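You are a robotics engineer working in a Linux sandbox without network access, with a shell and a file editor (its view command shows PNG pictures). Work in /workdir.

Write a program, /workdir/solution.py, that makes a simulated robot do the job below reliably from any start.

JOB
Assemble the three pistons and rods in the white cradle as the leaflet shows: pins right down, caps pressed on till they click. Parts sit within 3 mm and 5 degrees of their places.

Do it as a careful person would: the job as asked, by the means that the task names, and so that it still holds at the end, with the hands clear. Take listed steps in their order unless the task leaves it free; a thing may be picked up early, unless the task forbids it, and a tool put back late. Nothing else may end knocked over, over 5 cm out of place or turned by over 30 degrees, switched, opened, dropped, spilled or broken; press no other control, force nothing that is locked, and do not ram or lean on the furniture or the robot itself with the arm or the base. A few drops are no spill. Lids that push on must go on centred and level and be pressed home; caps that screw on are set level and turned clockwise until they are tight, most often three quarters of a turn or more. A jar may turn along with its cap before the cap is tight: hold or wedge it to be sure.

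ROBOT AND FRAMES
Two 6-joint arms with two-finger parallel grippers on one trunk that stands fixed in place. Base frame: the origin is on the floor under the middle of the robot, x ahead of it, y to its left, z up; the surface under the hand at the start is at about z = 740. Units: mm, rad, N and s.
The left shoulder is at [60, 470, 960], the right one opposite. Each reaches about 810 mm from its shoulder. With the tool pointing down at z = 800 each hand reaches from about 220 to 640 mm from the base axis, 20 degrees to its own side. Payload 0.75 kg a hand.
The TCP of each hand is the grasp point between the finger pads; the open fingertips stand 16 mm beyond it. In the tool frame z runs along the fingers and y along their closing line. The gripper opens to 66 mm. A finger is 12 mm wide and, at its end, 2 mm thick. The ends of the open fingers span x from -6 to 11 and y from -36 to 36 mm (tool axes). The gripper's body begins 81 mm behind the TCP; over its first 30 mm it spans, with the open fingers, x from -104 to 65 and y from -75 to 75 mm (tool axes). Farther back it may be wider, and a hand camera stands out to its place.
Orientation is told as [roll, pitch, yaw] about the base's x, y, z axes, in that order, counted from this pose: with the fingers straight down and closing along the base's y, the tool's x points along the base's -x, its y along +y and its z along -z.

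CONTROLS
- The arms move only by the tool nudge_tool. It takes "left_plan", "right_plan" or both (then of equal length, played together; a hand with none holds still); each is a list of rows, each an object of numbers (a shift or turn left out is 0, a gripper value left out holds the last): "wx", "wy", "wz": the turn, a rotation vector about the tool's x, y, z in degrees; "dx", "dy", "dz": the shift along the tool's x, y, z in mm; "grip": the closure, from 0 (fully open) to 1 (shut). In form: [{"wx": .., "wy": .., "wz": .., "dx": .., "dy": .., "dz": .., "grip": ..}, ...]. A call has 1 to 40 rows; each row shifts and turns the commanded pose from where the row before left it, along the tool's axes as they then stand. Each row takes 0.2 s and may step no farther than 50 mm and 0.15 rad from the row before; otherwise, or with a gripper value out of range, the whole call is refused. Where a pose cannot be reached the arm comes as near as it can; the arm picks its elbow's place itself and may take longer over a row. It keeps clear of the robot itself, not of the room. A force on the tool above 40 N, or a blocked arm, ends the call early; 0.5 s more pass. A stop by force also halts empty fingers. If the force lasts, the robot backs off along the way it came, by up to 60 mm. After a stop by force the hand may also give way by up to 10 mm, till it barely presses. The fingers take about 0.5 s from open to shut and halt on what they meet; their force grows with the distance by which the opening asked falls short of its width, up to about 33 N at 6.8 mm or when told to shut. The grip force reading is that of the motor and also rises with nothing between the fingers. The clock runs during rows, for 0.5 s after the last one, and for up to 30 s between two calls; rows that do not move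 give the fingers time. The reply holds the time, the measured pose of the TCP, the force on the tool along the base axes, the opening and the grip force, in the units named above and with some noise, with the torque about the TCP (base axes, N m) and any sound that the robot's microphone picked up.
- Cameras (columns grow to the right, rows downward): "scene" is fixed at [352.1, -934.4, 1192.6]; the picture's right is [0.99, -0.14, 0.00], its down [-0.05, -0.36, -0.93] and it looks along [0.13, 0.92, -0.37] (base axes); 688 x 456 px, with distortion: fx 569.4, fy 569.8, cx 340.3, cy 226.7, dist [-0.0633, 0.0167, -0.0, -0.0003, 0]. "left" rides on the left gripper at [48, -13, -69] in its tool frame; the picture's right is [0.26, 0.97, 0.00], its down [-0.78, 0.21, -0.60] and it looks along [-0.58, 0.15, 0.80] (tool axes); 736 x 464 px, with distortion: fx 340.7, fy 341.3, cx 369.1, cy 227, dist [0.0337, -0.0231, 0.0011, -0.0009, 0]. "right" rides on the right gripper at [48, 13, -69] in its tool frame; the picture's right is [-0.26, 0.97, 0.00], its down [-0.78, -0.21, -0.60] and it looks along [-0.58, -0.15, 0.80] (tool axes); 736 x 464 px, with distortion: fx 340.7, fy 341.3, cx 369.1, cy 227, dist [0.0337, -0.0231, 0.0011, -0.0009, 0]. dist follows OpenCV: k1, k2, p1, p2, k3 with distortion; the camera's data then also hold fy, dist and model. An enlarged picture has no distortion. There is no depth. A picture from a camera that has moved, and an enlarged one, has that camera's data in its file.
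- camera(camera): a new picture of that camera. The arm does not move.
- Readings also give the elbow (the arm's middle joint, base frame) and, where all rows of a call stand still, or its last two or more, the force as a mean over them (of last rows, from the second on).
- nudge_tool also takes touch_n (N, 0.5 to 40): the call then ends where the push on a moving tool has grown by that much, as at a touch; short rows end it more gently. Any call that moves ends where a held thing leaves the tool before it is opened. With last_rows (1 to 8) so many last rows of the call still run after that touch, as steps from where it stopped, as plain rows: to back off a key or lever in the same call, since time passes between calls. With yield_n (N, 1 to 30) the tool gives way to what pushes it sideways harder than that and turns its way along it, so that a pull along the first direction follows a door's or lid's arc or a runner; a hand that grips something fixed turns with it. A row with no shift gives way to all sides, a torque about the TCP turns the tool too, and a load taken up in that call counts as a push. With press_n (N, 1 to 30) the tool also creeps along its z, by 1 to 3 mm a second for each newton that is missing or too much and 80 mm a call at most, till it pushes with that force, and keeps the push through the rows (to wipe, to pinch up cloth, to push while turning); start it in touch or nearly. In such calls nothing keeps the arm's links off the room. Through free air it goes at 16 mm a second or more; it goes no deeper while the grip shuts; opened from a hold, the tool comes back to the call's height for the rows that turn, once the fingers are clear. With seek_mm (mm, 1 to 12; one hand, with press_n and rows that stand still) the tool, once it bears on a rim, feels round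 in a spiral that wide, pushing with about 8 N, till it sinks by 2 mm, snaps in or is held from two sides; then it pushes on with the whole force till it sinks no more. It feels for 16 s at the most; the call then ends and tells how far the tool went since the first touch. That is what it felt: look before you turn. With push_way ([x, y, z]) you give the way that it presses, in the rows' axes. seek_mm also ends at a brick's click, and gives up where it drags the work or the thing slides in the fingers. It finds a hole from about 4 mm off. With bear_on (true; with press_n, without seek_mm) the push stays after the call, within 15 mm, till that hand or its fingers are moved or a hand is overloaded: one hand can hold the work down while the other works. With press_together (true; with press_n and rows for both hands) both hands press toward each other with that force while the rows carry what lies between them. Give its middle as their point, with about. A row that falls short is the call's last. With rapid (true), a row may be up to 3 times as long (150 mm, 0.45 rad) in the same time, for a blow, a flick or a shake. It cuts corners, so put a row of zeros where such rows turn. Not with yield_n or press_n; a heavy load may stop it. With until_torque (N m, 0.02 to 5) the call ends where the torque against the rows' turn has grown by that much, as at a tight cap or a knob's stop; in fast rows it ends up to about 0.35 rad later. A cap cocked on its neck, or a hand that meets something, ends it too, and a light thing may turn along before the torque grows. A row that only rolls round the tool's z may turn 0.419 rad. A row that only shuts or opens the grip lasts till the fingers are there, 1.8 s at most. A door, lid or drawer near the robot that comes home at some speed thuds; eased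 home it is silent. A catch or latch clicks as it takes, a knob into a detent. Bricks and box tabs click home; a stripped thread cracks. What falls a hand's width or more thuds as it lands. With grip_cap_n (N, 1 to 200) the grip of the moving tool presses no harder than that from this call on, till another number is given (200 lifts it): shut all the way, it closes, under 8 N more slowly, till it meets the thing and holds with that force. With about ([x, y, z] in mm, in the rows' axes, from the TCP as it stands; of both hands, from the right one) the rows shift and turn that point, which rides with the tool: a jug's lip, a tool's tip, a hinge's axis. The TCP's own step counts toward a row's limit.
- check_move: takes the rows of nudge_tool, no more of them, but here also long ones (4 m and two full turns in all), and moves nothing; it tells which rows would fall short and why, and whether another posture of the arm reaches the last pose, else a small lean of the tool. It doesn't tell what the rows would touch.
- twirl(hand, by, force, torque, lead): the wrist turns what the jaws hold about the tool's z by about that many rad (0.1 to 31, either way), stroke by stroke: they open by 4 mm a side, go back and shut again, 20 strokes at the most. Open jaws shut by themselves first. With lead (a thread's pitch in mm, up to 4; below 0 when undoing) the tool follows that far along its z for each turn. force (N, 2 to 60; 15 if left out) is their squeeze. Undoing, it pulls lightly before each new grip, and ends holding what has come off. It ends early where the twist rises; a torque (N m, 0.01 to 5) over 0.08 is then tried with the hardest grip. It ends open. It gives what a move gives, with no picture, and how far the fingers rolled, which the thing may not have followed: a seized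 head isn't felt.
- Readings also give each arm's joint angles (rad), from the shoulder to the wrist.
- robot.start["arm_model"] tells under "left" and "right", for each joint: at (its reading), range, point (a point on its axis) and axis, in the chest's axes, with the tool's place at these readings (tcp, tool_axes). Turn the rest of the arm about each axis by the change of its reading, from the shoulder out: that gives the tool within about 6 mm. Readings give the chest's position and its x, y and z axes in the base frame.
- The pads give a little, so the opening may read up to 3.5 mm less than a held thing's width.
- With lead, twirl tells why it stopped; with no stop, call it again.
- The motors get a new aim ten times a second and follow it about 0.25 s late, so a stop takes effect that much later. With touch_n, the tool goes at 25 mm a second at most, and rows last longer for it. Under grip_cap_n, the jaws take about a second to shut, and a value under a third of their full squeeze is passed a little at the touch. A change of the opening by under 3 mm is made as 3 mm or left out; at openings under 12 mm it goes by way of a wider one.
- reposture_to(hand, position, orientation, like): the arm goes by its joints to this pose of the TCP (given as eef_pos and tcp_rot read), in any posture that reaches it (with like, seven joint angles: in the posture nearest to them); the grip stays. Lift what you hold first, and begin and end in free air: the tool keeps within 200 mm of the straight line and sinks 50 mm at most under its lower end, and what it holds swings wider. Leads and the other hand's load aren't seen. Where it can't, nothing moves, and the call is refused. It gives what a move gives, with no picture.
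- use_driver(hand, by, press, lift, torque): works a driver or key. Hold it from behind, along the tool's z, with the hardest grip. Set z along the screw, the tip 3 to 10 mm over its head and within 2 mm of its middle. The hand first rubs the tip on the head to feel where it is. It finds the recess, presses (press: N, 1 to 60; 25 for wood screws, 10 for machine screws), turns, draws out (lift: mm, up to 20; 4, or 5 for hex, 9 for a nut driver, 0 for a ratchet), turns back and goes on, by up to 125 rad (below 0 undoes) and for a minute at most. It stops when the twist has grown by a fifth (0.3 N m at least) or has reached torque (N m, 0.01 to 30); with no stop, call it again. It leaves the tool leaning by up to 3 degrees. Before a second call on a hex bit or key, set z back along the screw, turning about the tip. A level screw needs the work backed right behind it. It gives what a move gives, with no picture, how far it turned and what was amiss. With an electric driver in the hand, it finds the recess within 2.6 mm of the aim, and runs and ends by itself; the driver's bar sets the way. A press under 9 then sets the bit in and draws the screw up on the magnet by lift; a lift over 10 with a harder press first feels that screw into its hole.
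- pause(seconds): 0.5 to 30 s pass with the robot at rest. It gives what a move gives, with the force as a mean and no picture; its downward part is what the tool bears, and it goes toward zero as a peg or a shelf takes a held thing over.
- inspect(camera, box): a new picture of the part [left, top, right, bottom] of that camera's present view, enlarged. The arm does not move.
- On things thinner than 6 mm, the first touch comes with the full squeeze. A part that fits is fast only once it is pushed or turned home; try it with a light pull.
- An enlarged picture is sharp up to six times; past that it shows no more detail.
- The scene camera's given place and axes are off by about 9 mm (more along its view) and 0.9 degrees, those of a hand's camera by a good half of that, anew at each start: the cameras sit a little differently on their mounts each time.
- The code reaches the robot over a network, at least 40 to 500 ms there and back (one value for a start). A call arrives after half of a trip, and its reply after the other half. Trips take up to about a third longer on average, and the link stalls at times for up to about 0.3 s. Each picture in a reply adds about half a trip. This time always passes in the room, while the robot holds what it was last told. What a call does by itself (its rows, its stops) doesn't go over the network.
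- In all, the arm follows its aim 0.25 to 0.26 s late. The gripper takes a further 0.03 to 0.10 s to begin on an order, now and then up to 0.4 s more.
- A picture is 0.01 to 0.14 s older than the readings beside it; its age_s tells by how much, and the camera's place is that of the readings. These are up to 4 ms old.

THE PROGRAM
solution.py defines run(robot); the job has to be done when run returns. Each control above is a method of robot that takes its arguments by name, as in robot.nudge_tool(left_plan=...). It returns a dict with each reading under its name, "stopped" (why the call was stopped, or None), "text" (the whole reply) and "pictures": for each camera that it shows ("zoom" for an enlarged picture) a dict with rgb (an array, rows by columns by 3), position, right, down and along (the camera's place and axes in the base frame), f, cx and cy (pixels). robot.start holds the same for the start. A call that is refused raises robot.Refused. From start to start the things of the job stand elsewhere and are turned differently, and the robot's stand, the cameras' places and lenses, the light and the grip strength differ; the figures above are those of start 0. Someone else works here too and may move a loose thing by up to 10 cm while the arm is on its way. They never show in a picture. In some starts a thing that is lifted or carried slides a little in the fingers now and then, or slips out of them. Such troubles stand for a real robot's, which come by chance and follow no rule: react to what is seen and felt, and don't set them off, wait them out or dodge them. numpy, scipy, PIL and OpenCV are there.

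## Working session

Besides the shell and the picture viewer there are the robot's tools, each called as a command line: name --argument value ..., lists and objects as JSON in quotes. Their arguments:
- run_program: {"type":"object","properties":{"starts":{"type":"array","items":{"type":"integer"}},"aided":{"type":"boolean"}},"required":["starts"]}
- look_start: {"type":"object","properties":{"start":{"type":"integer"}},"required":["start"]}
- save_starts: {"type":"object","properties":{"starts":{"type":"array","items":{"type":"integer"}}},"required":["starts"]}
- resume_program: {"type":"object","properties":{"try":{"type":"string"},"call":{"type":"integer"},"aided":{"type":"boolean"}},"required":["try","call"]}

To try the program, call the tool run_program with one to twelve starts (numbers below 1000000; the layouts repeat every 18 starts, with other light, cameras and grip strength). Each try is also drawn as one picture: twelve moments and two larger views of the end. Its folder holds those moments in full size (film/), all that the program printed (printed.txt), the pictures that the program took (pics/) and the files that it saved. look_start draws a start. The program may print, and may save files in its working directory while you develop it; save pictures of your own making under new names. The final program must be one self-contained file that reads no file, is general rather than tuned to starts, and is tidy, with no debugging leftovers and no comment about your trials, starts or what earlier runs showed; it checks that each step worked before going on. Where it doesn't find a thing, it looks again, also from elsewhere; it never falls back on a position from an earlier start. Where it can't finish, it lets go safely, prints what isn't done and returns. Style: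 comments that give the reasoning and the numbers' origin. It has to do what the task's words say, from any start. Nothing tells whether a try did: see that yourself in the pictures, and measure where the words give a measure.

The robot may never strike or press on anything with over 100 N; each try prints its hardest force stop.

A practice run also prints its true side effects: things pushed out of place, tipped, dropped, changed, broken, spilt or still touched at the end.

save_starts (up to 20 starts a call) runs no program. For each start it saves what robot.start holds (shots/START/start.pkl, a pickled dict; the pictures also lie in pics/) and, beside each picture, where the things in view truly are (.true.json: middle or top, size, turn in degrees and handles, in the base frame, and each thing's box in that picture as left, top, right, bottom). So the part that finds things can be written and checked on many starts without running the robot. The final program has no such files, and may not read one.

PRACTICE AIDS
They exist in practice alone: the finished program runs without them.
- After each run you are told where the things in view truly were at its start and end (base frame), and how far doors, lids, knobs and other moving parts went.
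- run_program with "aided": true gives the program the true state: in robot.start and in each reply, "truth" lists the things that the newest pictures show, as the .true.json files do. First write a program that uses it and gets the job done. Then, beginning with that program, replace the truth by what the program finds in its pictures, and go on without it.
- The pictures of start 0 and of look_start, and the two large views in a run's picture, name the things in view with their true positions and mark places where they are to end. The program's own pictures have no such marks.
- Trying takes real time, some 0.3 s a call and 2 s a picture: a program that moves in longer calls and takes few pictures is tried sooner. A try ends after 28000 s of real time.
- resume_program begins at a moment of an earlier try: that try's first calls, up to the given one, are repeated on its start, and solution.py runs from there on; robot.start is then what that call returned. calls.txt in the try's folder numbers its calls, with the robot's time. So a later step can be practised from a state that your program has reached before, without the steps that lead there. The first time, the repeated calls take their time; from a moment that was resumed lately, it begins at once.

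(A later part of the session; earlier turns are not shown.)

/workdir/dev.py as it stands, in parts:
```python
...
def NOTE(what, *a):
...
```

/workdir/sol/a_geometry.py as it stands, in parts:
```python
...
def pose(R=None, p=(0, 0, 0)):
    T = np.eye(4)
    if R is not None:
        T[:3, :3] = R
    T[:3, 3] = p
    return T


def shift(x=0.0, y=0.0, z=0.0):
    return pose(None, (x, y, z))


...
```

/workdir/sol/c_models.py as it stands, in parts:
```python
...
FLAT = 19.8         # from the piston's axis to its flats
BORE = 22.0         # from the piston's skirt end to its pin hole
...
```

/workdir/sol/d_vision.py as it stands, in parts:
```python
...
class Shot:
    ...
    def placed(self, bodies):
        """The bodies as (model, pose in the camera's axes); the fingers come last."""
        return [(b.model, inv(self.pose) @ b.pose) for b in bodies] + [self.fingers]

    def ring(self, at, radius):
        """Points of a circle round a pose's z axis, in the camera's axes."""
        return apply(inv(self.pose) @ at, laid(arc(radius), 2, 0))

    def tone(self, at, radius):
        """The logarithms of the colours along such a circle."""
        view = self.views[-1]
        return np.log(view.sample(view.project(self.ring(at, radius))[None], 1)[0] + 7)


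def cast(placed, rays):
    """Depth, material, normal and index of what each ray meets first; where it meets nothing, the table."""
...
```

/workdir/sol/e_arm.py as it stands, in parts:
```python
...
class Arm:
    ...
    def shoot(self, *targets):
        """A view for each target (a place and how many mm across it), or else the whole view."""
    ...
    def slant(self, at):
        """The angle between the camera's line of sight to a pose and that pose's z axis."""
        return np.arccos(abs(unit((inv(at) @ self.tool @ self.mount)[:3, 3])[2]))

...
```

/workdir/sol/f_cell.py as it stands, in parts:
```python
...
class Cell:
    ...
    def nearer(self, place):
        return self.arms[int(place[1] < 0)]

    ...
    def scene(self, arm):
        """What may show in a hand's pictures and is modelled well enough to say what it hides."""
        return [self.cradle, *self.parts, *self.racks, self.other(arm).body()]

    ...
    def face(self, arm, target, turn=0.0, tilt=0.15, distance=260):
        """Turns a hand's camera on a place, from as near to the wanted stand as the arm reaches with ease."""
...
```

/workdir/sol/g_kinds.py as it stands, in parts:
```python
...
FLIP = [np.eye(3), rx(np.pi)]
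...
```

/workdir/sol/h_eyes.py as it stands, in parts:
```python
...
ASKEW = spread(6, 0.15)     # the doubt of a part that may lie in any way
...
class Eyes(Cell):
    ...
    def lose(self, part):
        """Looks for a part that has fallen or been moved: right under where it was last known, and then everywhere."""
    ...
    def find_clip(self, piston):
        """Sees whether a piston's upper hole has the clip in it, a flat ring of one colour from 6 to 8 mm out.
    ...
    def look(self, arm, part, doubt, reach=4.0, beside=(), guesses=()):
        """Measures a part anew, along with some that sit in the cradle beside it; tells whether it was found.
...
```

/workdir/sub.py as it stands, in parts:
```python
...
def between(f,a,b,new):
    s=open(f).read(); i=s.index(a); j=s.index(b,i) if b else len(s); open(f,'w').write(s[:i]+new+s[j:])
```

```bash
cd /workdir && cat sol/a_geometry.py sol/b_shapes.py sol/c_models.py sol/g_kinds.py
```

```text
import collections
import contextlib
import itertools

import cv2
import numpy as np
from scipy.linalg import block_diag
from scipy.spatial.transform import Rotation

# ------------------------------------------------------------------------------------------------ poses
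# A pose is a 4 x 4 matrix; a twist is a shift (mm) and a rotation vector (rad) in a pose's own axes.

DOWN = np.diag([-1.0, 1.0, -1.0])       # the tool's axes at roll = pitch = yaw = 0
TABLE = 740.0


def unit(v):
    return v / max(np.linalg.norm(v), 1e-9)


def rotv(v):
    return cv2.Rodrigues(np.array(v, float))[0]


def logr(R):
    return Rotation.from_matrix(R).as_rotvec()


def rx(a):
    return rotv([a, 0, 0])


def ry(a):
    return rotv([0, a, 0])


def rz(a):
    return rotv([0, 0, a])


def pose(R=None, p=(0, 0, 0)):
    T = np.eye(4)
    if R is not None:
        T[:3, :3] = R
    T[:3, 3] = p
    return T


def shift(x=0.0, y=0.0, z=0.0):
    return pose(None, (x, y, z))


def inv(T):
    return pose(T[:3, :3].T, -T[:3, :3].T @ T[:3, 3])


def apply(T, P):
    return np.asarray(P, float) @ T[:3, :3].T + T[:3, 3]


def twist(x):
    return pose(rotv(x[3:]), x[:3])


def gap(A, B):
    """The twist that takes pose A to pose B."""
    D = inv(A) @ B
    return np.r_[D[:3, 3], logr(D[:3, :3])]


def distance(A, B):
    """Between two poses; a turn counts as a shift at 300 mm from its axis."""
    return np.linalg.norm(gap(A, B) * spread(1, 300))


def adjoint(T):
    """Turns a twist in the axes of T into the same motion in the axes that T is given in."""
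    R = T[:3, :3]
    return np.block([[R, np.cross(T[:3, 3], R.T).T], [np.zeros((3, 3)), R]])


def heading(T):
    return np.arctan2(T[1, 0], T[0, 0])


def lean(azimuth, tilt):
    """Tool axes with the fingers tilted from straight down towards an azimuth, the camera on the low side."""
    return rz(azimuth) @ ry(-tilt) @ DOWN


def spread(mm, rad):
    """Standard deviations of a twist; each of the two may be one number or three."""
    return np.r_[np.broadcast_to(mm, 3), np.broadcast_to(rad, 3)].astype(float)


def lying(T, across, up, tilt, yaw):
    """The covariance, in its own axes, of a pose that is held in height and tilt by what it lies on."""
    R = np.kron(np.eye(2), T[:3, :3])
    return R.T @ np.diag(spread((across, across, up), (tilt, tilt, yaw)) ** 2) @ R


# ------------------------------------------------------------------------------------------------ kinematics
# Lengths and the bend of the upper arm follow from the joints' points in robot.start["arm_model"].
# Joint vectors leave out the third reading, which belongs to no joint.

UPPER, BEND, FORE, HAND = 305.85, 0.19595, 300.0, 199.7
SIDE = {"left": 1, "right": -1}
FLANGE = np.array([[0.0, 0, 1], [0, 1, 0], [-1, 0, 0]])


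def shoulder(side):
    return np.array([60.0, 470.0 * side, 960.0])


def chain(side, q):
    """The tool's pose, and each joint's axis and a point on it."""
    waist = rz(-side * q[0])
    elbow = shoulder(side) + waist @ ry(q[1] + BEND)[:, 2] * UPPER
    fore = waist @ ry(q[1] + q[2] - np.pi / 2)
    wrist = elbow + fore[:, 0] * FORE
    hand = fore @ rx(-side * q[3]) @ ry(q[4])
    axes = np.array([-side * waist[:, 2], waist[:, 1], waist[:, 1], -side * fore[:, 0], hand[:, 1], -side * hand[:, 0]])
    points = np.array([shoulder(side), shoulder(side), elbow, wrist, wrist, wrist])
    return pose(hand @ rx(-side * q[5]) @ FLANGE, wrist + hand[:, 0] * HAND), axes, points


def forward(side, q):
    return chain(side, q)[0]


def jacobian(side, q, point):
    """Shift of a point on the tool and turn of the tool (base axes) for each joint's radian."""
    _, axes, points = chain(side, q)
    return np.c_[np.cross(axes, point - points), axes].T


def backward(side, T):
    """Joint angles for a tool pose, or a stack of them, elbow up; out of reach, the elbow comes out straight."""
    x, y, z = (T[..., :3, 3] - T[..., :3, 2] * HAND - shoulder(side)).T
    azimuth = np.arctan2(y, x)
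    elbow = np.arccos(np.clip((x * x + y * y + z * z - UPPER ** 2 - FORE ** 2) / (2 * UPPER * FORE), -1, 1))
    upper = np.arctan2(np.hypot(x, y), z) - np.arctan2(FORE * np.sin(elbow), UPPER + FORE * np.cos(elbow))
    ca, sa, cp, sp = np.cos(azimuth), np.sin(azimuth), np.sin(upper + elbow), -np.cos(upper + elbow)
    fore = np.array([[cp * ca, cp * sa, -sp], [-sa, ca, 0 * ca], [sp * ca, sp * sa, cp]])
    M = np.einsum("ij...,...jk->ik...", fore, T[..., :3, :3] @ FLANGE.T)
    return np.array([-side * azimuth, upper - BEND, elbow + BEND, -side * np.arctan2(M[1, 0], -M[2, 0]),
                     np.arccos(np.clip(M[0, 0], -1, 1)), -side * np.arctan2(M[0, 1], M[0, 2])]).T


# ------------------------------------------------------------------------------------------------ shapes
# A solid is (corners, outward triangles, material of each triangle).

WOOD, WHITE, GREEN, IRON, COPPER, SHINY, BLACK, BROWN, FINGER = range(9)


def fan(P):
    """Triangles that fill a plane polygon, found by cutting off its ears."""
    P = P - P.mean(0)
    normal = np.cross(P, np.roll(P, -1, 0)).sum(0)

    def turn(a, b, c):
        return np.cross(b - a, c - a) @ normal

    left, done = list(range(len(P))), []
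    while len(left) > 3:
        for k in range(len(left)):
            ear = [left[k - 1], left[k], left[(k + 1) % len(left)]]
            a, b, c = P[ear]
            Q = P[[i for i in left if i not in ear]]
            if turn(a, b, c) > 1e-9 and not ((turn(a, b, Q) > 0) & (turn(b, c, Q) > 0) & (turn(c, a, Q) > 0)).any():
                break
        done.append(ear)
        del left[k]
    return done + [left]


def loft(rings, stuff, hollow=False):
    """The skin through rings of points: with two lids or, if hollow, closing on itself. stuff may go by band."""
    rings = np.array(rings, float)
    m, n = rings.shape[:2]
    bands = np.broadcast_to(stuff, m if hollow else m - 1)
    F = []
    for j, i in itertools.product(range(len(bands)), range(n)):
        a, b, c, d = j * n + i, j * n + (i + 1) % n, (j + 1) % m * n + (i + 1) % n, (j + 1) % m * n + i
        F += [[a, b, c], [a, c, d]]
    if not hollow:
        F += [t[::-1] for t in fan(rings[0])] + [[i + (m - 1) * n for i in t] for t in fan(rings[-1])]
    V, F = rings.reshape(-1, 3), np.array(F)
    skin = np.repeat(bands, 2 * n)
    return V, (F if np.linalg.det(V[F]).sum() > 0 else F[:, ::-1]), np.r_[skin, [bands[0]] * (len(F) - len(skin))]


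def laid(outline, axis, value):
    return np.insert(np.array(outline, float), axis, value, axis=1)


def prism(outline, axis, lo, hi, stuff):
    return loft([laid(outline, axis, lo), laid(outline, axis, hi)], stuff)


def box(x0, x1, y0, y1, z0, z1, stuff):
    return prism([(x0, y0), (x1, y0), (x1, y1), (x0, y1)], 2, z0, z1, stuff)


def arc(radius, first=0.0, last=360.0, n=32, centre=(0, 0)):
    a = np.radians(np.linspace(first, last, n, endpoint=abs(last - first) < 360))
    return radius * np.c_[np.cos(a), np.sin(a)] + centre


def lathe(profile, axis, stuff, centre=(0, 0), n=32, hollow=False):
    return loft([laid(arc(r, n=n, centre=centre), axis, h) for r, h in profile], stuff, hollow)


def moved(solids, by=(0, 0, 0), flip=(1, 1, 1)):
    return [(V * flip + by, F if np.prod(flip) > 0 else F[:, ::-1], stuff) for V, F, stuff in solids]


def paired(solids, axis=1):
    """The solids and their mirror images."""
    return solids + moved(solids, flip=1 - 2 * np.eye(3)[axis])


class Model:
    """A shape with what the pictures and the clearance checks need: triangles, edges, boxes and skin points."""

    def __init__(self, solids):
        self.tris = np.concatenate([V[F] for V, F, _ in solids])
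        self.stuff = np.concatenate([stuff for _, _, stuff in solids]).astype(int)
        self.boxes = np.array([(V.min(0), V.max(0)) for V, _, _ in solids])
        normal = np.cross(self.tris[:, 1] - self.tris[:, 0], self.tris[:, 2] - self.tris[:, 0])
        self.normal = normal / (np.linalg.norm(normal, axis=1, keepdims=True) + 1e-12)
        ends, faces, first = [], [], 0
        for V, F, _ in solids:
            owner = {(f[k - 1], f[k]): first + i for i, f in enumerate(F) for k in range(3)}
            ends += [V[[a, b]] for a, b in owner if a < b]
            faces += [(i, owner[b, a]) for (a, b), i in owner.items() if a < b]
            first += len(F)
        ends, faces = np.array(ends), np.array(faces)
        bend = (self.normal[faces[:, 0]] * self.normal[faces[:, 1]]).sum(1)
        painted = self.stuff[faces[:, 0]] != self.stuff[faces[:, 1]]
        # Edges are cut into pieces of at most 5 mm, so that a piece is either seen or not.
        kept = np.flatnonzero((bend < 0.9995) | painted)
        count = np.ceil(np.linalg.norm(ends[kept, 1] - ends[kept, 0], axis=1) / 5 + 1e-9).astype(int)
        edge = np.repeat(kept, count)
        self.piece = (ends[edge, 1] - ends[edge, 0]) / np.repeat(count, count)[:, None]
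        self.start = ends[edge, 0] + self.piece * np.concatenate([np.arange(c) for c in count])[:, None]
        self.flanks = self.normal[faces[edge]]
        self.sharp = ((bend < 0.85) | painted)[edge]
        skin = np.r_[self.tris.reshape(-1, 3), self.start, self.tris.mean(1)]
        self.skin = skin[np.unique(np.round(skin / 3), axis=0, return_index=True)[1]]
        self.middle = (self.boxes[:, 0].min(0) + self.boxes[:, 1].max(0)) / 2
        self.radius = np.linalg.norm(self.skin - self.middle, axis=1).max()


class Body:
    """A model at a pose in the base frame."""

    def __init__(self, model, at):
        self.model, self.pose = model, at

    @property
    def middle(self):
        return apply(self.pose, self.model.middle)

    def distance(self, points, most=1000.0):
        """From each of these points to the model's boxes, up to most; below zero inside one."""
        P, (lo, hi) = apply(inv(self.pose), points), self.model.boxes.transpose(1, 0, 2)
        near = ((P > lo.min(0) - most) & (P < hi.max(0) + most)).all(-1)
        out = np.maximum(lo - P[near][:, None], P[near][:, None] - hi)
        least = np.full(near.shape, float(most))
        least[near] = (np.linalg.norm(np.maximum(out, 0), axis=2) + np.minimum(out.max(2), 0)).min(1, initial=most)
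        return least


# ------------------------------------------------------------------------------------------------ the things
# All sizes are in mm and were measured in enlarged pictures, by fitting these shapes to them.
# Cradle axes: x along the lanes, 0 where they end at the seats; y = 0 on the middle lane; z = 0 on the table.

PITCH = 90.0        # from lane to lane
LANE = 28.06        # height of a lane's top
AXIS = 37.7         # height of a seated piston's axis
FLAT = 19.8         # from the piston's axis to its flats
BORE = 22.0         # from the piston's skirt end to its pin hole
HALF = 8.3          # half the thickness of rod and cap
SPAN = 105.3        # from the rod's split face to its eye


def seat(foot, stuff):
    """The trough and the end stop that hold a piston, as they stand on the cradle."""
    half = [(36, foot), (36, 28.4), (30.8, 28.4), (21.4, 17.5)]
    return [prism(half + [(-y, z) for y, z in half[::-1]], 0, 0.3, 33, stuff),
            prism([(53.2, foot), (62.8, foot), (62.8, 31.4), (56, 31.4), (53.2, 26)], 1, -20, 20, stuff)]


def cradle_model():
    lip = prism([(28.46, LANE - 1), (32, LANE - 1), (32, LANE + 3.4), (30.4, LANE + 3.4), (28.46, LANE + 0.5)],
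                0, -163.2, -55.5, WHITE)
    lane = [box(-163.2, 0, -32, 32, 7, LANE, WHITE)] + paired([lip]) + seat(7, WHITE)
    bolts = [lathe([(6, 7), (5, 11)], 2, BLACK, (x, 45), 12) for x in (-153.2, 55.9)]
    plate = box(-168.4, 67.2, -134.8, 134.8, 0, 7, GREEN)
    return Model([plate] + lane + paired(moved(lane, (0, PITCH, 0)) + bolts))


def piston_model():
    """x along the axis, from the skirt end to the crown; z up the pin hole, from the clip that stops the pin."""
    wide = np.sqrt(29 ** 2 - FLAT ** 2)
    corners = np.array([(0, -wide), (34.6, -wide), (34.6, wide), (0, wide)]) - (BORE, 0)
    a = np.sort(np.r_[np.linspace(-np.pi, np.pi, 24, endpoint=False) + 0.01, np.arctan2(corners[:, 1], corners[:, 0])])
    way = np.c_[np.cos(a), np.sin(a)]
    rim = way * (np.where(way > 0, corners[2], corners[0]) / way).min(1, keepdims=True) + (BORE, 0)
    hole = way * 8.1 + (BORE, 0)
    wall = loft([laid(rim, 2, 9.55), laid(rim, 2, FLAT), laid(hole, 2, FLAT), laid(hole, 2, 9.55)], SHINY, True)
    end = np.degrees(np.arcsin(FLAT / 29))
    cheek = prism(np.r_[arc(29, -end, end, 9), [(21, FLAT), (21, -FLAT)]], 0, 0, 34.6, SHINY)
    bands = [34.6] + [37.55 + 4.78 * i + w for i in range(3) for w in (0, 1.4)] + [51.7]
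    crown = lathe([(29, x) for x in bands], 0, [SHINY, BLACK] * 3 + [SHINY])
    clip = lathe([(8.1, -FLAT + 0.3), (8.1, -18), (6, -18), (6, -FLAT + 0.3)], 2, IRON, (BORE, 0), 16, True)
    return Model(paired([wall], 2) + paired([cheek]) + [crown, clip])


def half_bearing(boss):
    """Half of the big end with its shell; x from the split face into the metal."""
    end = np.degrees(np.arcsin(boss / 23.5))
    iron = np.r_[[(27.25, 0), (27.25, boss)], arc(23.5, end, 180 - end, 11), [(-27.25, boss), (-27.25, 0)],
                 arc(16.7, 180, 0, 15)]
    shell = np.r_[arc(16.7, 0, 180, 15), arc(15.5, 180, 0, 15)]
    return [prism(iron[:, ::-1], 2, -8.1, 8.1, IRON), prism(shell[:, ::-1], 2, -HALF, HALF, COPPER)]


def rod_model():
    """x from the split face to the eye."""
    shank = prism([(19, -10.1), (SPAN - 10, -7.2), (SPAN - 10, 7.2), (19, 10.1)], 2, -5.4, 5.4, IRON)
    eye = lathe([(11.6, -8), (11.6, 8), (8.2, 8), (8.2, -8)], 2, IRON, (SPAN, 0), 24, True)
    stud = lathe([(1.8, -21.1), (2.8, -19.9), (2.8, 1)], 0, IRON, (21.65, 0), 12)
    return Model(half_bearing(13.4) + [shank, eye] + paired([stud]))


def finger_solids(opening):
    """Tool axes. The fingers toe in by 5.6 degrees, so that only their ends are the opening apart."""
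    side = np.array([(-0.7, 15.6), (9.1, 15.6), (18, -27.3), (20.1, -37.8), (27.6, -45.6), (30.5, -52), (28, -59),
                     (20, -63), (-20, -63), (-26, -55), (-21.9, -43.9)])
    inner, outer = laid(side, 1, 0.098 * (15.6 - side[:, 1])), laid(side, 1, 2.2 + 0.416 * (15.6 - side[:, 1]))
    outer[:, 1] = np.minimum(outer[:, 1], 25)
    return paired(moved([loft([inner, outer], FINGER), box(-22, 20, 7, 24, -81, -62, FINGER)], (0, opening / 2, 0)))


def hand_model(side, opening):
    """Fingers, rail, motor, the plate on the back, and the camera on its stalk."""
    camera = prism([(65.5, -79.5), (56.5, -67.3), (44.3, -76.5), (53.5, -88.7)], 1, -10, 10, FINGER)
    hand = Model(finger_solids(opening) + moved([camera, box(0, 55, -5, 5, -95, -85, FINGER)], (0, -14 * side, 0))
                 + [box(-30, 24, -75, 75, -111, -81, FINGER), box(-45, 35, -35, 35, -210, -111, FINGER),
                    prism([(-30, -111), (-58, -85), (-111, -85), (-111, -124), (-30, -150)], 1, -30, 30, FINGER)])
    # Away from the fingers' ends, a skin point every 12 mm is enough, as nothing on the table is thinner.
    cells = np.where(hand.skin[:, 2:] > -20, hand.skin, 12 * np.round(hand.skin / 12))
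    hand.skin = hand.skin[np.unique(cells, axis=0, return_index=True)[1]]
    return hand


CRADLE, PISTON, ROD = cradle_model(), piston_model(), rod_model()
CAP = Model(moved(half_bearing(13.1), flip=(-1, 1, 1)))     # x = 0 on the split face, the metal behind it
PIN = Model([lathe([(4, -19), (6.3, -19), (7.5, -17.8), (7.5, 17.8), (6.3, 19), (4, 19)], 2,
                   [SHINY] * 5 + [BLACK], n=24, hollow=True)])
# A piston's or pin's share of its rack, in the part's own axes.
PISTON_RACK = Model(moved(seat(5, BROWN) + [box(-6, 68, -45, 45, -2, 5, BROWN)],
                          (0, 0, -AXIS)))
PIN_RACK = Model([box(-13, 13, -40, 40, -23, -5, BROWN)])
TRUNK = Body(Model([box(-150, 195, -600, 600, 0, 860, FINGER)]), np.eye(4))     # with the 25 mm that the arms keep from it
# The leaflet leans back at about 50 degrees, just behind the cradle.
LEAFLET, LEAFLET_PLACE = Model([box(0, 350, -260, 260, -4, 0, WHITE)]), pose(ry(-0.9), (80, -10, 0))


# ------------------------------------------------------------------------------------------------ the four kinds of part

def pinches(width, cost, point, depth, step=5, roll=0.0):
    """Grasps from all round a closing line that runs along y, or is rolled from it about x.

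    A grasp is the tool's pose in the part's axes, the width between the fingers and a cost. The fingers' ends go
    past the point by depth: as they toe in, they hold a round thing only if they reach beyond its widest line.
    """
    for angle in np.radians(np.arange(-180, 180, step)):
        yield pose(rx(roll) @ lean(0, angle), point) @ shift(-TIP[0], 0, depth - TIP[2]), width, cost


def shank_pinches():
    """As near to a rod's centre of mass as the fingers' lean lets them come without meeting the big end."""
    big_end, fingers = Body(Model(half_bearing(13.4)), np.eye(4)), Model(finger_solids(19)).skin
    for x in (41, 47, 55):
        for G, width, cost in pinches(19, (x - 41) / 70, (x, 0, 0), 2):
            if big_end.distance(apply(G, fingers)).min() > -1:
                yield G, width, cost + 0.15 * abs(G[0, 2])


class Kind:
    """weight (N) and centre of mass; home: its pose in its lane's axes; turns: those that leave it looking the same;
    laid: its pose over the table as it is laid out; rests: how it may lie on a level top, first as it is set down;
    tumbles: how it may lie after a fall; patch: the least and the most bare metal that it shows (mm2); grasps: see
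    pinches."""

    def __init__(self, name, model, weight, centre, home, turns, laid, rests, tumbles, patch, grasps):
        self.name, self.model, self.weight, self.centre, self.home = name, model, weight, centre, home
        self.turns, self.laid = np.array([pose(R) for R in turns]), laid
        self.rests, self.tumbles, self.patch, self.grasps = [resting(model, R) for R in rests], tumbles, patch, grasps


class Part(Body):
    """askew: it lies in no known way; unsure: it isn't known which of a piston's flats has the clip; missed: tool
    poses at which work on it went wrong; lane and place (in the cradle's axes): where it has been seen to sit."""

    def __init__(self, kind, at, askew=False):
        super().__init__(kind.model, at)
        self.kind, self.askew, self.unsure, self.missed = kind, askew, False, []
        self.lane, self.place, self.presses, self.clicked = None, None, 0, False


def resting(model, R):
    """The model turned so, its middle over the origin and its lowest point on z = 0."""
    T = pose(R) @ shift(*-model.middle)
    return shift(z=-apply(T, model.tris.reshape(-1, 3))[:, 2].min()) @ T


def attitudes(radius, steepest=1.0, rolls=9):
    """Turns that take a part's x axis all ways, and roll it through a half turn, in steps of about 10 mm at its ends."""
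    step = 10 / radius
    rises = [a for a in np.linspace(-QUARTER, QUARTER, 2 * round(QUARTER / step) + 1) if abs(np.sin(a)) <= steepest]
    return [rz(a) @ ry(rise) @ rx(roll) for rise in rises
            for a in np.linspace(0, 2 * np.pi, int(2 * np.pi * np.cos(rise) / step) + 1, endpoint=False)
            for roll in np.arange(rolls) * np.pi / rolls]


FLIP = [np.eye(3), rx(np.pi)]
QUARTER = np.pi / 2
# On a level top a piston tips back from its crown on to the edge of its skirt.
TIPPED = ry(-np.arctan2(29 - FLAT, 35))

PISTONS = Kind("piston", PISTON, 2.3, (31, 0, 0), shift(0.6, 0, AXIS), [np.eye(3)], shift(-26, 0, AXIS + 1),
               (TIPPED, TIPPED @ FLIP[1], ry(QUARTER), ry(-QUARTER)), attitudes(32), (900, 6000),
               [(G @ pose(rz(spin)), width, cost) for spin in (0, np.pi)
                for x in (6, 16, 30, 43) for roll in (-0.26, -0.13, 0, 0.13, 0.26) for depth in (7, 4)
                for G, width, cost in pinches(58, abs(x - 34) / 200 + abs(roll) / 3 + (7 - depth) / 40, (x, 0, 0), depth, 4, roll)]
               # Only the crown is round all the way.
               + [grasp for roll in np.radians(np.arange(0, 360, 15)) if abs(np.sin(roll)) > 0.3
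                  for grasp in pinches(58, 0.25, (42, 0, 0), 5, 10, roll)])
RODS = Kind("rod", ROD, 2.2, (42, 0, 0), shift(0.6 + BORE - SPAN, 0, LANE + HALF), FLIP, resting(ROD, np.eye(3)),
            [np.eye(3)], attitudes(65, 0.45, 6), (1100, 6000),
            [*shank_pinches(), *pinches(55, 0.7, (7, 0, 0), 0, 10)])
PINS = Kind("pin", PIN, 0.35, (0, 0, 0), shift(0.6 + BORE, 0, AXIS + 0.3),
            [R @ rz(a) for R in FLIP for a in np.radians(np.arange(0, 360, 15))], shift(z=23),
            (np.eye(3), ry(QUARTER)), [R @ ry(QUARTER) for R in attitudes(40, rolls=1) if R[2, 0] > -0.01], (40, 900),
            [g for depth, cost in ((5, 0), (1.5, 0.2)) for g in pinches(15, cost, (0, 0, 13), depth) if g[0][2, 2] < -0.3]
            # One that has rolled up against something can only be taken by its ends.
            + [next(pinches(38, 0.3 + abs(roll), (0, 0, 0), 2, roll=QUARTER + roll)) for roll in (0, -0.25, 0.25)])
CAPS = Kind("cap", CAP, 0.45, (-10, 0, 0), RODS.home, FLIP, resting(CAP, np.eye(3)),
            (np.eye(3), ry(QUARTER)), attitudes(30), (350, 1900), list(pinches(55, 0, (-6, 0, 0), -2)))
KINDS = PISTONS, RODS, PINS, CAPS
```

```bash
cd /workdir && cat sol/d_vision.py; cat sub.py lg.sh
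```

```text
# ------------------------------------------------------------------------------------------------ fitting shapes
# Everything is measured by laying a model's edges on the edges in a picture.

class View:
    """A picture without distortion."""

    def __init__(self, picture):
        self.rgb = np.asarray(picture["rgb"], np.float32)
        self.f, self.centre = float(picture["f"]), np.array([picture["cx"], picture["cy"]], float)
        self.size = np.array(self.rgb.shape[1::-1])
        self.blurs = {}

    def project(self, P):
        return self.f * P[..., :2] / np.maximum(P[..., 2:], 1.0) + self.centre

    def rays(self, uv):
        return np.c_[(uv - self.centre) / self.f, np.ones(len(uv))]

    def grid(self):
        """Every third pixel: colours by row and column, and their places as one list."""
        rgb = self.blurred(1)[::3, ::3]
        return rgb, 3.0 * np.indices(rgb.shape[:2]).reshape(2, -1).T[:, ::-1]

    def inside(self, uv, margin=3):
        return ((uv > margin) & (uv < self.size - 1 - margin)).all(-1)

    def blurred(self, stride):
        if stride not in self.blurs:
            self.blurs[stride] = cv2.GaussianBlur(self.rgb, (0, 0), 0.8 * stride)
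        return self.blurs[stride]

    def sample(self, uv, stride):
        u, v = np.moveaxis(uv.astype(np.float32), -1, 0)
        return cv2.remap(self.blurred(stride), u, v, cv2.INTER_LINEAR, borderMode=cv2.BORDER_REPLICATE)


class Shot:
    """The views from one place of a camera, and the fingers that stand in them."""

    def __init__(self, at, views, fingers):
        self.pose, self.views, self.fingers = at, views, fingers

    def placed(self, bodies):
        """The bodies as (model, pose in the camera's axes); the fingers come last."""
        return [(b.model, inv(self.pose) @ b.pose) for b in bodies] + [self.fingers]

    def ring(self, at, radius):
        """Points of a circle round a pose's z axis, in the camera's axes."""
        return apply(inv(self.pose) @ at, laid(arc(radius), 2, 0))

    def tone(self, at, radius):
        """The logarithms of the colours along such a circle."""
        view = self.views[-1]
        return np.log(view.sample(view.project(self.ring(at, radius))[None], 1)[0] + 7)


def cast(placed, rays):
    """Depth, material, normal and index of what each ray meets first; where it meets nothing, the table."""
    n = len(rays)
    depth, stuff, normal, owner = np.full(n, 1e4), np.full(n, WOOD), np.zeros((n, 3)), np.full(n, -1)
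    ways = rays / np.linalg.norm(rays, axis=1, keepdims=True)
    for k, (model, T) in enumerate(placed):
        mine = np.flatnonzero(np.linalg.norm(np.cross(ways, apply(T, model.middle)), axis=1) < model.radius)
        if not len(mine):
            continue
        P, N = apply(T, model.tris), model.normal @ T[:3, :3].T
        off = (N * P[:, 0]).sum(1)
        facing = np.flatnonzero((off < 0) & (P[..., 2].max(1) > 1))
        walls = np.cross(np.roll(P[facing], 1, 1), P[facing]).astype(np.float32)
        R = rays[mine].astype(np.float32)
        r, t = np.nonzero((R @ walls[:, 0].T <= 0) & (R @ walls[:, 1].T <= 0) & (R @ walls[:, 2].T <= 0))
        r, t = mine[r], facing[t]
        z = off[t] / np.minimum((rays[r] * N[t]).sum(1), -1e-9)
        order = np.argsort(-z)
        order = order[z[order] < depth[r[order]]]
        r, t = r[order], t[order]
        depth[r], stuff[r], normal[r], owner[r] = z[order], model.stuff[t], N[t], k
    return depth, stuff, normal, owner


class Outline:
    """Points on those edges of placed[k] that show in a view, with the material on either side."""

    def __init__(self, view, placed, k, most=400):
        model, T = placed[k]
        A, B = apply(T, model.start), apply(T, model.start + model.piece)
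        front = np.einsum("ij,ikj->ik", inv(T)[:3, 3] - model.start, model.flanks) > 0
        ua, ub = view.project(A), view.project(B)
        drawn = ((front[:, 0] != front[:, 1]) | (model.sharp & front[:, 0])) & (A[:, 2] > 15)
        length = np.linalg.norm(ub - ua, axis=1) * drawn * (view.inside(ua) | view.inside(ub))
        run = np.cumsum(length)
        step = max(3.0, run[-1] / (2 * most))
        marks = np.arange(step / 2, run[-1], step)
        i = np.searchsorted(run, marks)
        P = model.start[i] + model.piece[i] * (1 - (run[i] - marks) / length[i])[:, None]
        uv, z = view.project(apply(T, P)), apply(T, P)[:, 2]
        across = (ub - ua)[i][:, ::-1] * (1, -1) / length[i][:, None]
        hits = cast(placed, view.rays(np.r_[uv, uv - across, uv + across]))
        depth, stuff, normal, owner = (a.reshape(3, len(P), *a.shape[1:]) for a in hits)
        # Where two solids of a model meet flush there is nothing to see.
        flush = ((stuff[1] == stuff[2]) & ((normal[1] * normal[2]).sum(1) > 0.85)
                 & (np.abs(depth[1] - depth[2]) < 2 + 8 * z / view.f))
        seen = view.inside(uv, 6) & (depth[0] > z - 0.4) & (owner[1:] == k).any(0) & ~flush
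        self.points, self.across, self.stuff = P[seen], across[seen], stuff[1:, seen].T
        self.border = (owner[1] != owner[2])[seen]
        self.shown = seen.sum() * step * np.median(z) / view.f if seen.any() else 0.0     # mm of edge


def ramp(value, lo, hi):
    return np.clip((value - lo) / (hi - lo), 0, 1)


def likeness(rgb, stuff):
    """How well colours suit materials, 0 to 1; by hue wherever light and exposure may change."""
    total = rgb.sum(-1) + 12
    warm, green = (rgb[..., 0] - rgb[..., 2]) / total, (rgb[..., 1] - rgb[..., 0]) / total
    grey = ramp(warm, 0.22, 0.15) * ramp(green, -0.12, -0.06)
    table = {WOOD: ramp(total, 60, 140) * (0.5 + 0.5 * ramp(warm, 0.06, 0.12)), WHITE: grey * ramp(total, 150, 250),
             GREEN: ramp(green, 0.02, 0.08), IRON: 0.3 + 0.7 * grey, COPPER: ramp(warm, 0.02, 0.15),
             SHINY: np.ones_like(warm), BLACK: ramp(total, 520, 350), BROWN: ramp(warm, 0.08, 0.16),
             FINGER: ramp(total, 360, 260)}
    return np.choose(np.broadcast_to(stuff, warm.shape), [table[k] for k in sorted(table)])


def colour_steps():
    """For each pair of materials, the way that the colour goes from one to the other; zero where it's not sure."""
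    usual = {WOOD: (190, 140, 95), WHITE: (230, 222, 195), GREEN: (55, 120, 95), IRON: (90, 86, 88),
             COPPER: (170, 95, 40), BLACK: (25, 22, 20), BROWN: (105, 62, 38), FINGER: (35, 30, 25)}
    steps = np.zeros((9, 9, 3))
    for a, b in itertools.product(usual, repeat=2):
        steps[a, b] = np.subtract(usual[b], usual[a])
    for warm in (WOOD, BROWN, COPPER):      # iron may shine brighter than these, but never warmer
        steps[IRON, warm], steps[warm, IRON] = (1, 0, -1), (-1, 0, 1)
    for dark in (BLACK, FINGER):
        steps[dark, SHINY], steps[SHINY, dark] = 1, -1
    return steps


STEPS = colour_steps()


def match(view, outline, uv, sigma):
    """For each outline point, how many pixels across it the likeliest edge lies, and its worth from 0 to 1."""
    stride = 1 if sigma < 4 else 2 if sigma < 10 else 4
    reach = int(np.ceil(2.5 * sigma / stride)) + 2
    offsets = np.arange(-reach - 3, reach + 4) * stride
    line = uv[:, None] + offsets[None, :, None] * outline.across[:, None]
    I = view.sample(line, stride)
    slope = (I[:, 4:-2] - I[:, 2:-4]) / 2
    a, b = outline.stuff.T
    strength = np.linalg.norm(slope, axis=2) * ((slope * STEPS[a, b][:, None]).sum(2) >= 0)
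    suits = likeness(I[:, :-6], a[:, None]) * likeness(I[:, 6:], b[:, None]) * view.inside(line[:, 3:-3])
    lo, mid, hi = strength[:, :-2], strength[:, 1:-1], strength[:, 2:]
    # The grain of the pictures gives slopes of up to about 2.5 grey levels a pixel.
    worth = ((mid >= lo) & (mid > hi) & (mid > 2.5)) * mid / (mid + 8) * suits[:, 1:-1]
    offsets = offsets[4:-4]
    i, j = np.arange(len(uv)), np.argmax(worth * np.exp(-0.5 * (offsets / (sigma + 0.5)) ** 2), 1)
    peak = 0.5 * (lo - hi)[i, j] / np.minimum((lo - 2 * mid + hi)[i, j], -1e-6)
    return offsets[j] + stride * np.clip(peak, -0.5, 0.5), worth[i, j]


class Fit:
    """Moves cameras and bodies till the modelled edges lie on the pictured ones.

    loose: {shot or body: how far off it may be, as a spread or covariance in its own axes}; marks: bodies that
    stay, but whose edges hold the cameras; scene: all bodies, for what hides what; reach: how far off the edges may lie, in mm.
    Afterwards, by body: share (of its visible edges that were found) and shown (mm of them); by shot or body:
    doubt (the covariance of its pose).
    """

    def __init__(self, shots, loose, marks, scene, reach):
        self.slot = {item: slice(6 * i, 6 * i + 6) for i, item in enumerate(loose)}
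        first = {item: item.pose for item in loose}
        prior = np.linalg.inv(block_diag(*(c if c.ndim == 2 else np.diag(c ** 2) for c in loose.values())))
        traced = [b for b in scene if b in loose or b in marks]
        # The search narrows by a third each round, to the 0.2 mm by which the models' sharp edges are off.
        rounds = int(np.log(reach / 0.2) / 0.4) + 3
        for n in range(rounds):
            if n in (0, rounds // 2, rounds - 2):
                outlines = [(shot, view, body, Outline(view, shot.placed(scene), scene.index(body)))
                            for shot in shots for view in shot.views for body in traced]
                outlines = [o for o in outlines if len(o[3].points) >= 5]
            rows = [self.rows(*o, max(0.2, reach * np.exp(-0.4 * n))) for o in outlines]
            J, r, worth = (np.concatenate(a) for a in zip(*rows, (np.zeros((0, len(prior))), [], [])))
            off, x = np.concatenate([gap(first[item], item.pose) for item in loose]), np.zeros(len(prior))
            for _ in range(5):
                # Wrong matches lose their weight; ten neighbouring points count as one measurement.
                weight = worth / (1 + 2 * (r - J @ x) ** 2) ** 2 / 10
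                self.info = J.T @ (J * weight[:, None])
                x = np.linalg.solve(self.info + prior, J.T @ (weight * r) - prior @ off)
            for item in loose:
                item.pose = item.pose @ twist(x[self.slot[item]])
        covariance = np.linalg.inv(self.info + prior)
        self.doubt = {item: covariance[s, s] for item, s in self.slot.items()}
        self.shown, found = {b: 0.0 for b in traced}, {b: 0.0 for b in traced}
        for (_, _, body, outline), (J, r, worth) in zip(outlines, rows):
            self.shown[body] += outline.shown
            found[body] += outline.shown * np.mean((worth > 0.15) & (np.abs(r - J @ x) < 1.5))
        self.share = {b: found[b] / max(self.shown[b], 1e-9) for b in traced}
        self.outlines, self.last = outlines, rows

    def rows(self, shot, view, body, outline, reach):
        """One outline's equations, in units of the search's width."""
        T = inv(shot.pose) @ body.pose
        P, n = apply(T, outline.points), outline.across
        sigma = np.clip(reach * view.f / np.median(P[:, 2]), 0.8, 40)
        r, worth = match(view, outline, view.project(P), sigma)
        g = view.f / P[:, 2:] * np.c_[n, -(n * P[:, :2]).sum(1) / P[:, 2]]
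        J = np.zeros((len(P), 6 * len(self.slot)))
        if shot in self.slot:
            J[:, self.slot[shot]] = -np.c_[g, np.cross(P, g)]
        if body in self.slot:
            g = g @ T[:3, :3]
            J[:, self.slot[body]] = np.c_[g, np.cross(outline.points, g)]
        return J / sigma, r / sigma, worth


def search(shot, model, poses, reach, scene=(), keep=4, blur=1.2, heed=np.ones((1, 1))):
    """Slides the model, at each of the poses, up to reach mm across the shot's last view; the best few poses.

    An edge counts for a place as far as it runs the same way as the model's edge, and against it where it
    crosses, so that clutter adds up to nothing. The picture is shrunk to pixels of a 40th of the model's radius, and
    its edges are smeared over blur of these, which has to be the more the rougher the poses are. heed is a map of
    how much the edges count.
    """
    view, others = shot.views[-1], shot.placed(scene)
    depth = apply(inv(shot.pose) @ poses[0], model.middle)[2]
    scale = np.clip(40 * depth / (view.f * model.radius), 0.02, 1)
    small = cv2.GaussianBlur(cv2.resize(view.rgb, None, fx=scale, fy=scale, interpolation=cv2.INTER_AREA), (0, 0), 0.7)
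    slope = (cv2.Sobel(small, -1, 1, 0) + 1j * cv2.Sobel(small, -1, 0, 1)) / 8
    field = (slope ** 2).sum(2)
    field = field / (np.abs(field) + 60) * cv2.resize(heed, field.shape[::-1])
    m = int(reach * view.f * scale / max(depth, 20)) + 1
    field = np.pad(cv2.GaussianBlur(np.dstack([field.real, field.imag]).astype(np.float32), (0, 0), blur),
                   ((m + 1, m + 1), (m + 1, m + 1), (0, 0)))
    found = []
    for T in poses:
        local = inv(shot.pose) @ T
        outline = Outline(view, [(model, local)] + others, 0, 150)
        if len(outline.points) < 15:
            continue
        uv = np.round((view.project(apply(local, outline.points)) + 0.5) * scale - 0.5).astype(int) + 1
        way = (outline.across @ (1, 1j)) ** 2 * np.where(outline.border, 1.0, 0.5)
        score = sum(field[v:v + 2 * m + 1, u:u + 2 * m + 1] @ np.float32([w.real, w.imag]) for (u, v), w in zip(uv, way))
        v, u = np.unravel_index(np.argmax(score), score.shape)
        middle = apply(local, model.middle)
        slide = np.array([u - m, v - m, 0]) / scale * middle[2] / view.f
        found.append((score[v, u] / np.sqrt(len(uv)), shot.pose @ shift(*slide) @ local))
    return [T for _, T in sorted(found, key=lambda f: -f[0])[:keep]]


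def sub(f,a,b,n=1):
    s=open(f).read(); assert s.count(a)>=1,(f,a); open(f,'w').write(s.replace(a,b) if n==0 else s.replace(a,b,n))
def between(f,a,b,new):
    s=open(f).read(); i=s.index(a); j=s.index(b,i) if b else len(s); open(f,'w').write(s[:i]+new+s[j:])
#!/bin/bash
# lg.sh RUN FROM TO [pattern to leave out]
awk -v a=$2 -v b=$3 '{n=substr($1,2)+0; if(n>=a&&n<=b) print}' /workdir/runs/$1/log.txt | grep -v "${4:- rec \|look cradle\|checkp}" | sed 's/ sd .*//; s/  */ /g' | cut -c1-${W:-170}
```

```bash
cd /workdir && python3 - <<'E'
from sub import *
f='sol/h_eyes.py'
between(f,'    def find_clip','    def look(','''    def find_clip(self, piston):
        """Sees whether a piston's upper hole has the clip in it, a flat ring from 5.7 to 7.9 mm out.

        From one point to the next along that ring, the tone changes by 0.07 at most; round an open hole, whose
        shiny wall shows, by 0.11 at least. A value near the middle of these calls for another view.
        """
        arm = self.nearer(piston.middle)
        for turn, tilt in ((0, 0.25), (0.6, 0), (-0.6, 0.5)):
            self.face(arm, piston.middle, turn, tilt, 180)
            if not self.look(arm, piston, ASKEW):
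                return self.lose(piston)
            upright = piston.pose @ pose(FLIP[int(piston.pose[2, 2] < 0)])
            mouth = upright @ shift(BORE, 0, FLAT - 0.3)
            shot = arm.shoot((mouth[:3, 3], 50))
            rim = shot.ring(mouth, 8.6)
            seen = cast(shot.placed(self.scene(arm)), rim / rim[:, 2:])[0] > rim[:, 2] - 3
            if arm.slant(mouth) < 0.85 and seen.mean() > 0.7:
                tones = np.array([[shot.tone(mouth @ shift(x, y), r) for r in (6.4, 7.2)]
                                  for x, y in itertools.product(np.linspace(-0.9, 0.9, 7), repeat=2)])
                changes = np.sqrt(((tones - np.roll(tones, 1, 2)) ** 2).mean(3))[..., seen & np.roll(seen, 1)]
                change = np.percentile(changes, 80, axis=(1, 2)).min()
                NOTE('clip', change, arm.slant(mouth))
                piston.pose, piston.unsure = upright @ pose(FLIP[int(change < 0.088)]), False
                if abs(change - 0.088) > 0.017:
                    return

''')
E
W=170 ./lg.sh 042_start16 153 251 " rec \|look cradle\|checkp\|creep" | head -70
```

```text
[153] look piston share 0.66 shown 1864 [616.7 -14.7 778.2] [ 0. -1.4 1.9] moved [-0.01 -0.6 -0.05 -0.06 -1.49 -0.06]
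[153] sits piston 0 [-0.01 -0.6 -0.05 -0.06 -1.49 -0.06]
[153] sits piston 1 [-20.27 211.33 -0.6 -0.34 -0.23 -0.44]
[153] plan piston 1 0.53 left x 17 z -2 lean 28 roll 0 spun [-27.4 90. 47.9] [0. 0. 0.]
[156] look piston share 0.72 shown 1011 [587.2 285.7 778.7] [-0.4 -0.2 2. ] moved [ 1.78 -0.88 1.07 -0.08 -0.14 0.53]
[159] at grasp [ 0.42 -0.05 -0.91] [ 0.14 -0. -1.02 0.13 -0.29 -0.28]
[160] shut 57.0 [ 0.66 -0.11 -0.66 -0.09 -0.34 0.27]
[162] look piston share 0.66 shown 923 [588.9 284.5 813.5] [ 2.5 -0.4 1.7] moved [ 0.7 -0.26 -1.14 3.08 -0.53 -0.08]
[162] look piston share 0.66 shown 921 [589. 284.5 813.4] [ 2.6 -0.5 1.7] moved [ 0.78 -0.25 -1.27 3.14 -0.66 -0.05]
[162] look piston share 0.63 shown 959 [588.5 284.8 814.4] [-9. 0.2 1.7] moved [ 0.25 -0.01 -0.25 -8.44 0.04 -0.03]
[162] look piston share 0.67 shown 924 [589.1 284.7 813.2] [ 3.2 -0.6 1.9] moved [ 0.86 -0.08 -1.44 3.79 -0.76 0.16]
[162] look piston share 0.52 shown 940 [587.3 284.8 816.3] [3.9 4.6 1.9] moved [-0.93 -0. 1.69 4.4 4.44 0.07]
[162] look piston share 0.45 shown 894 [590.7 285.2 810.9] [ 3.7 -6.6 1.1] moved [ 2.48 0.35 -3.74 4.22 -6.75 -0.45]
[162] look piston share 0.73 shown 793 [588.2 284.8 814.8] [21.9 0.5 1.6] moved [ 0.02 -0.03 0.2 22.43 0.35 -0.24]
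[162] hold [ 5.3 0.9 11.5] [176.5 -27.4 1.7]
[165] look piston share 0.71 shown 1891 [583.2 74.3 811.2] [0.3 0.2 2. ] moved [-0.98 0.51 -0.79 0.05 0.19 -0.02]
[165] hold [ 5.4 0.7 11.4] [176.6 -27.5 1.5]
[172] lowered [ 2.88 -2.34 1.89 -0.82 -0.9 -0.34]
[177] look piston share 0.51 shown 2225 [585.6 73.1 788.3] [-0.1 0.9 1.1] moved [ 0.9 -1.91 0.13 -0.12 0.74 -0.83]
[177] look piston share 0.72 shown 2120 [589.5 73.8 789.5] [1.7 2.3 0.9] moved [ 4.79 -1.35 1.25 1.69 2.19 -1. ]
[177] look piston share 0.86 shown 2109 [588.4 74.1 791.6] [1.7 4.6 0.7] moved [ 3.65 -1.08 3.39 1.69 4.42 -1.26]
[177] sits piston 1 [-25.29 -0.7 12.64 1.84 4.49 -1.39]
[177] pointer 0.7182783235461553 left [0. 0. 0.] [ 0. -45.8 2. ]
[181] look piston share 0.80 shown 1989 [589.3 74. 791.5] [-0.1 3.4 0.8] moved [-0.03 0.02 -0.32 -1.73 -1.04 0.13]
[209] look piston share 0.34 shown 1721 [613.3 76.8 777.9] [-0.6 -0.4 2.2] moved [-0.18 0.71 -0.57 -0.49 -0.54 0.15]
[209] look piston share 0.34 shown 1992 [588.8 75.2 791.2] [-0. 4.1 1.9] moved [-24.76 -0.12 12.62 0.11 3.99 -0.09]
[209] look piston share 0.36 shown 1828 [611.8 76.4 779. ] [ 0. -0.3 2. ] moved [-1.65 0.36 0.53 0.12 -0.4 -0.05]
[209] look piston share 0.34 shown 1817 [612.6 76.3 787.7] [ 0.1 -0.5 2.3] moved [-0.86 0.15 9.24 0.2 -0.6 0.25]
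[209] look piston share 0.34 shown 1518 [615.9 75.8 784.6] [-0.5 9.8 1.9] moved [ 2.42 -0.43 6.13 -0.39 9.69 -0.1 ]
[209] look piston share 0.25 shown 1375 [616. 76.4 792.5] [-1. 8.1 2.8] moved [ 2.51 0.2 14. -0.93 8. 0.82]
[209] look piston share 0.33 shown 1059 [619.8 76.6 789.5] [ 0.8 17.6 2.4] moved [ 6.28 0.27 11.01 0.81 17.52 0.26]
[209] look piston share 0.33 shown 1098 [619.7 77.3 796.2] [ 0.3 16.8 1.8] moved [ 6.17 0.89 17.66 0.44 16.69 -0.25]
[209] look piston share 0.37 shown 1470 [617.2 76. 793.7] [-10.4 7.1 2.4] moved [ 3.63 -0.32 15.2 -10.31 6.96 1.02]
[209] look piston share 0.33 shown 1746 [615.1 75.3 794.8] [-4.7 3.8 5.3] moved [ 1.54 -0.91 16.27 -4.74 3.55 3.45]
[209] look piston share 0.36 shown 1664 [617.2 70.8 784.3] [11.4 10.9 15.2] moved [ 3.5 -5.47 5.76 10.18 12.06 12.06]
[209] look piston share 0.33 shown 1781 [613.3 76.7 777.6] [-1.2 -1.4 2.4] moved [-0.14 0.6 -0.89 -1.13 -1.49 0.32]
[209] look piston share 0.32 shown 1099 [616.7 76.3 799. ] [-24.4 12.2 2. ] moved [ 3.2 -0.01 20.45 -24.17 11.96 2.59]
[209] look piston share 0.42 shown 1259 [614.8 73.2 785.6] [-1.5 11.8 13.5] moved [ 1.18 -2.98 7.04 -2.54 11.48 11.56]
[213] hunt [([678.0, 67.0], 2952, np.True_), ([807.0, 218.0], 308, np.False_), ([826.0, 8.0], 7658, np.False_)]
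[216] hunt [([691.0, 69.0], 2541, np.True_), ([826.0, -6.0], 7071, np.False_)]
[219] hunt [([637.0, 79.0], 307, np.False_), ([708.0, 73.0], 373, np.False_), ([825.0, 107.0], 7803, np.False_)]
[224] hunt [([687.0, 125.0], 3197, np.False_), ([824.0, 56.0], 8474, np.False_)]
[227] hunt [([674.0, 62.0], 3298, np.False_), ([822.0, 90.0], 8374, np.False_)]
[230] hunt [([682.0, 72.0], 2905, np.True_), ([813.0, 214.0], 883, np.False_), ([825.0, -17.0], 6673, np.False_)]
[234] hunt [([686.0, 120.0], 4173, np.True_), ([828.0, -158.0], 1213, np.False_), ([821.0, 103.0], 6177, np.False_), ([849.0, 599.0], 56, np.False_)]
[237] hunt [([697.0, 64.0], 2560, np.True_), ([825.0, 4.0], 7616, np.False_)]
[240] hunt [([688.0, 90.0], 3240, np.True_), ([670.0, 82.0], 85, np.True_), ([818.0, 150.0], 3685, np.False_), ([827.0, -83.0], 3656, np.False_)]
[244] hunt [([702.0, 126.0], 1998, np.False_), ([824.0, 45.0], 8774, np.False_)]
[247] hunt [([679.0, 66.0], 2978, np.True_), ([803.0, 219.0], 180, np.False_), ([826.0, 10.0], 7702, np.False_)]
[250] hunt [([690.0, 69.0], 2552, np.True_), ([825.0, -6.0], 7473, np.False_)]
[251] found piston [686.6 72.8 758.9] [-148. -39.5 168.8] True True
```

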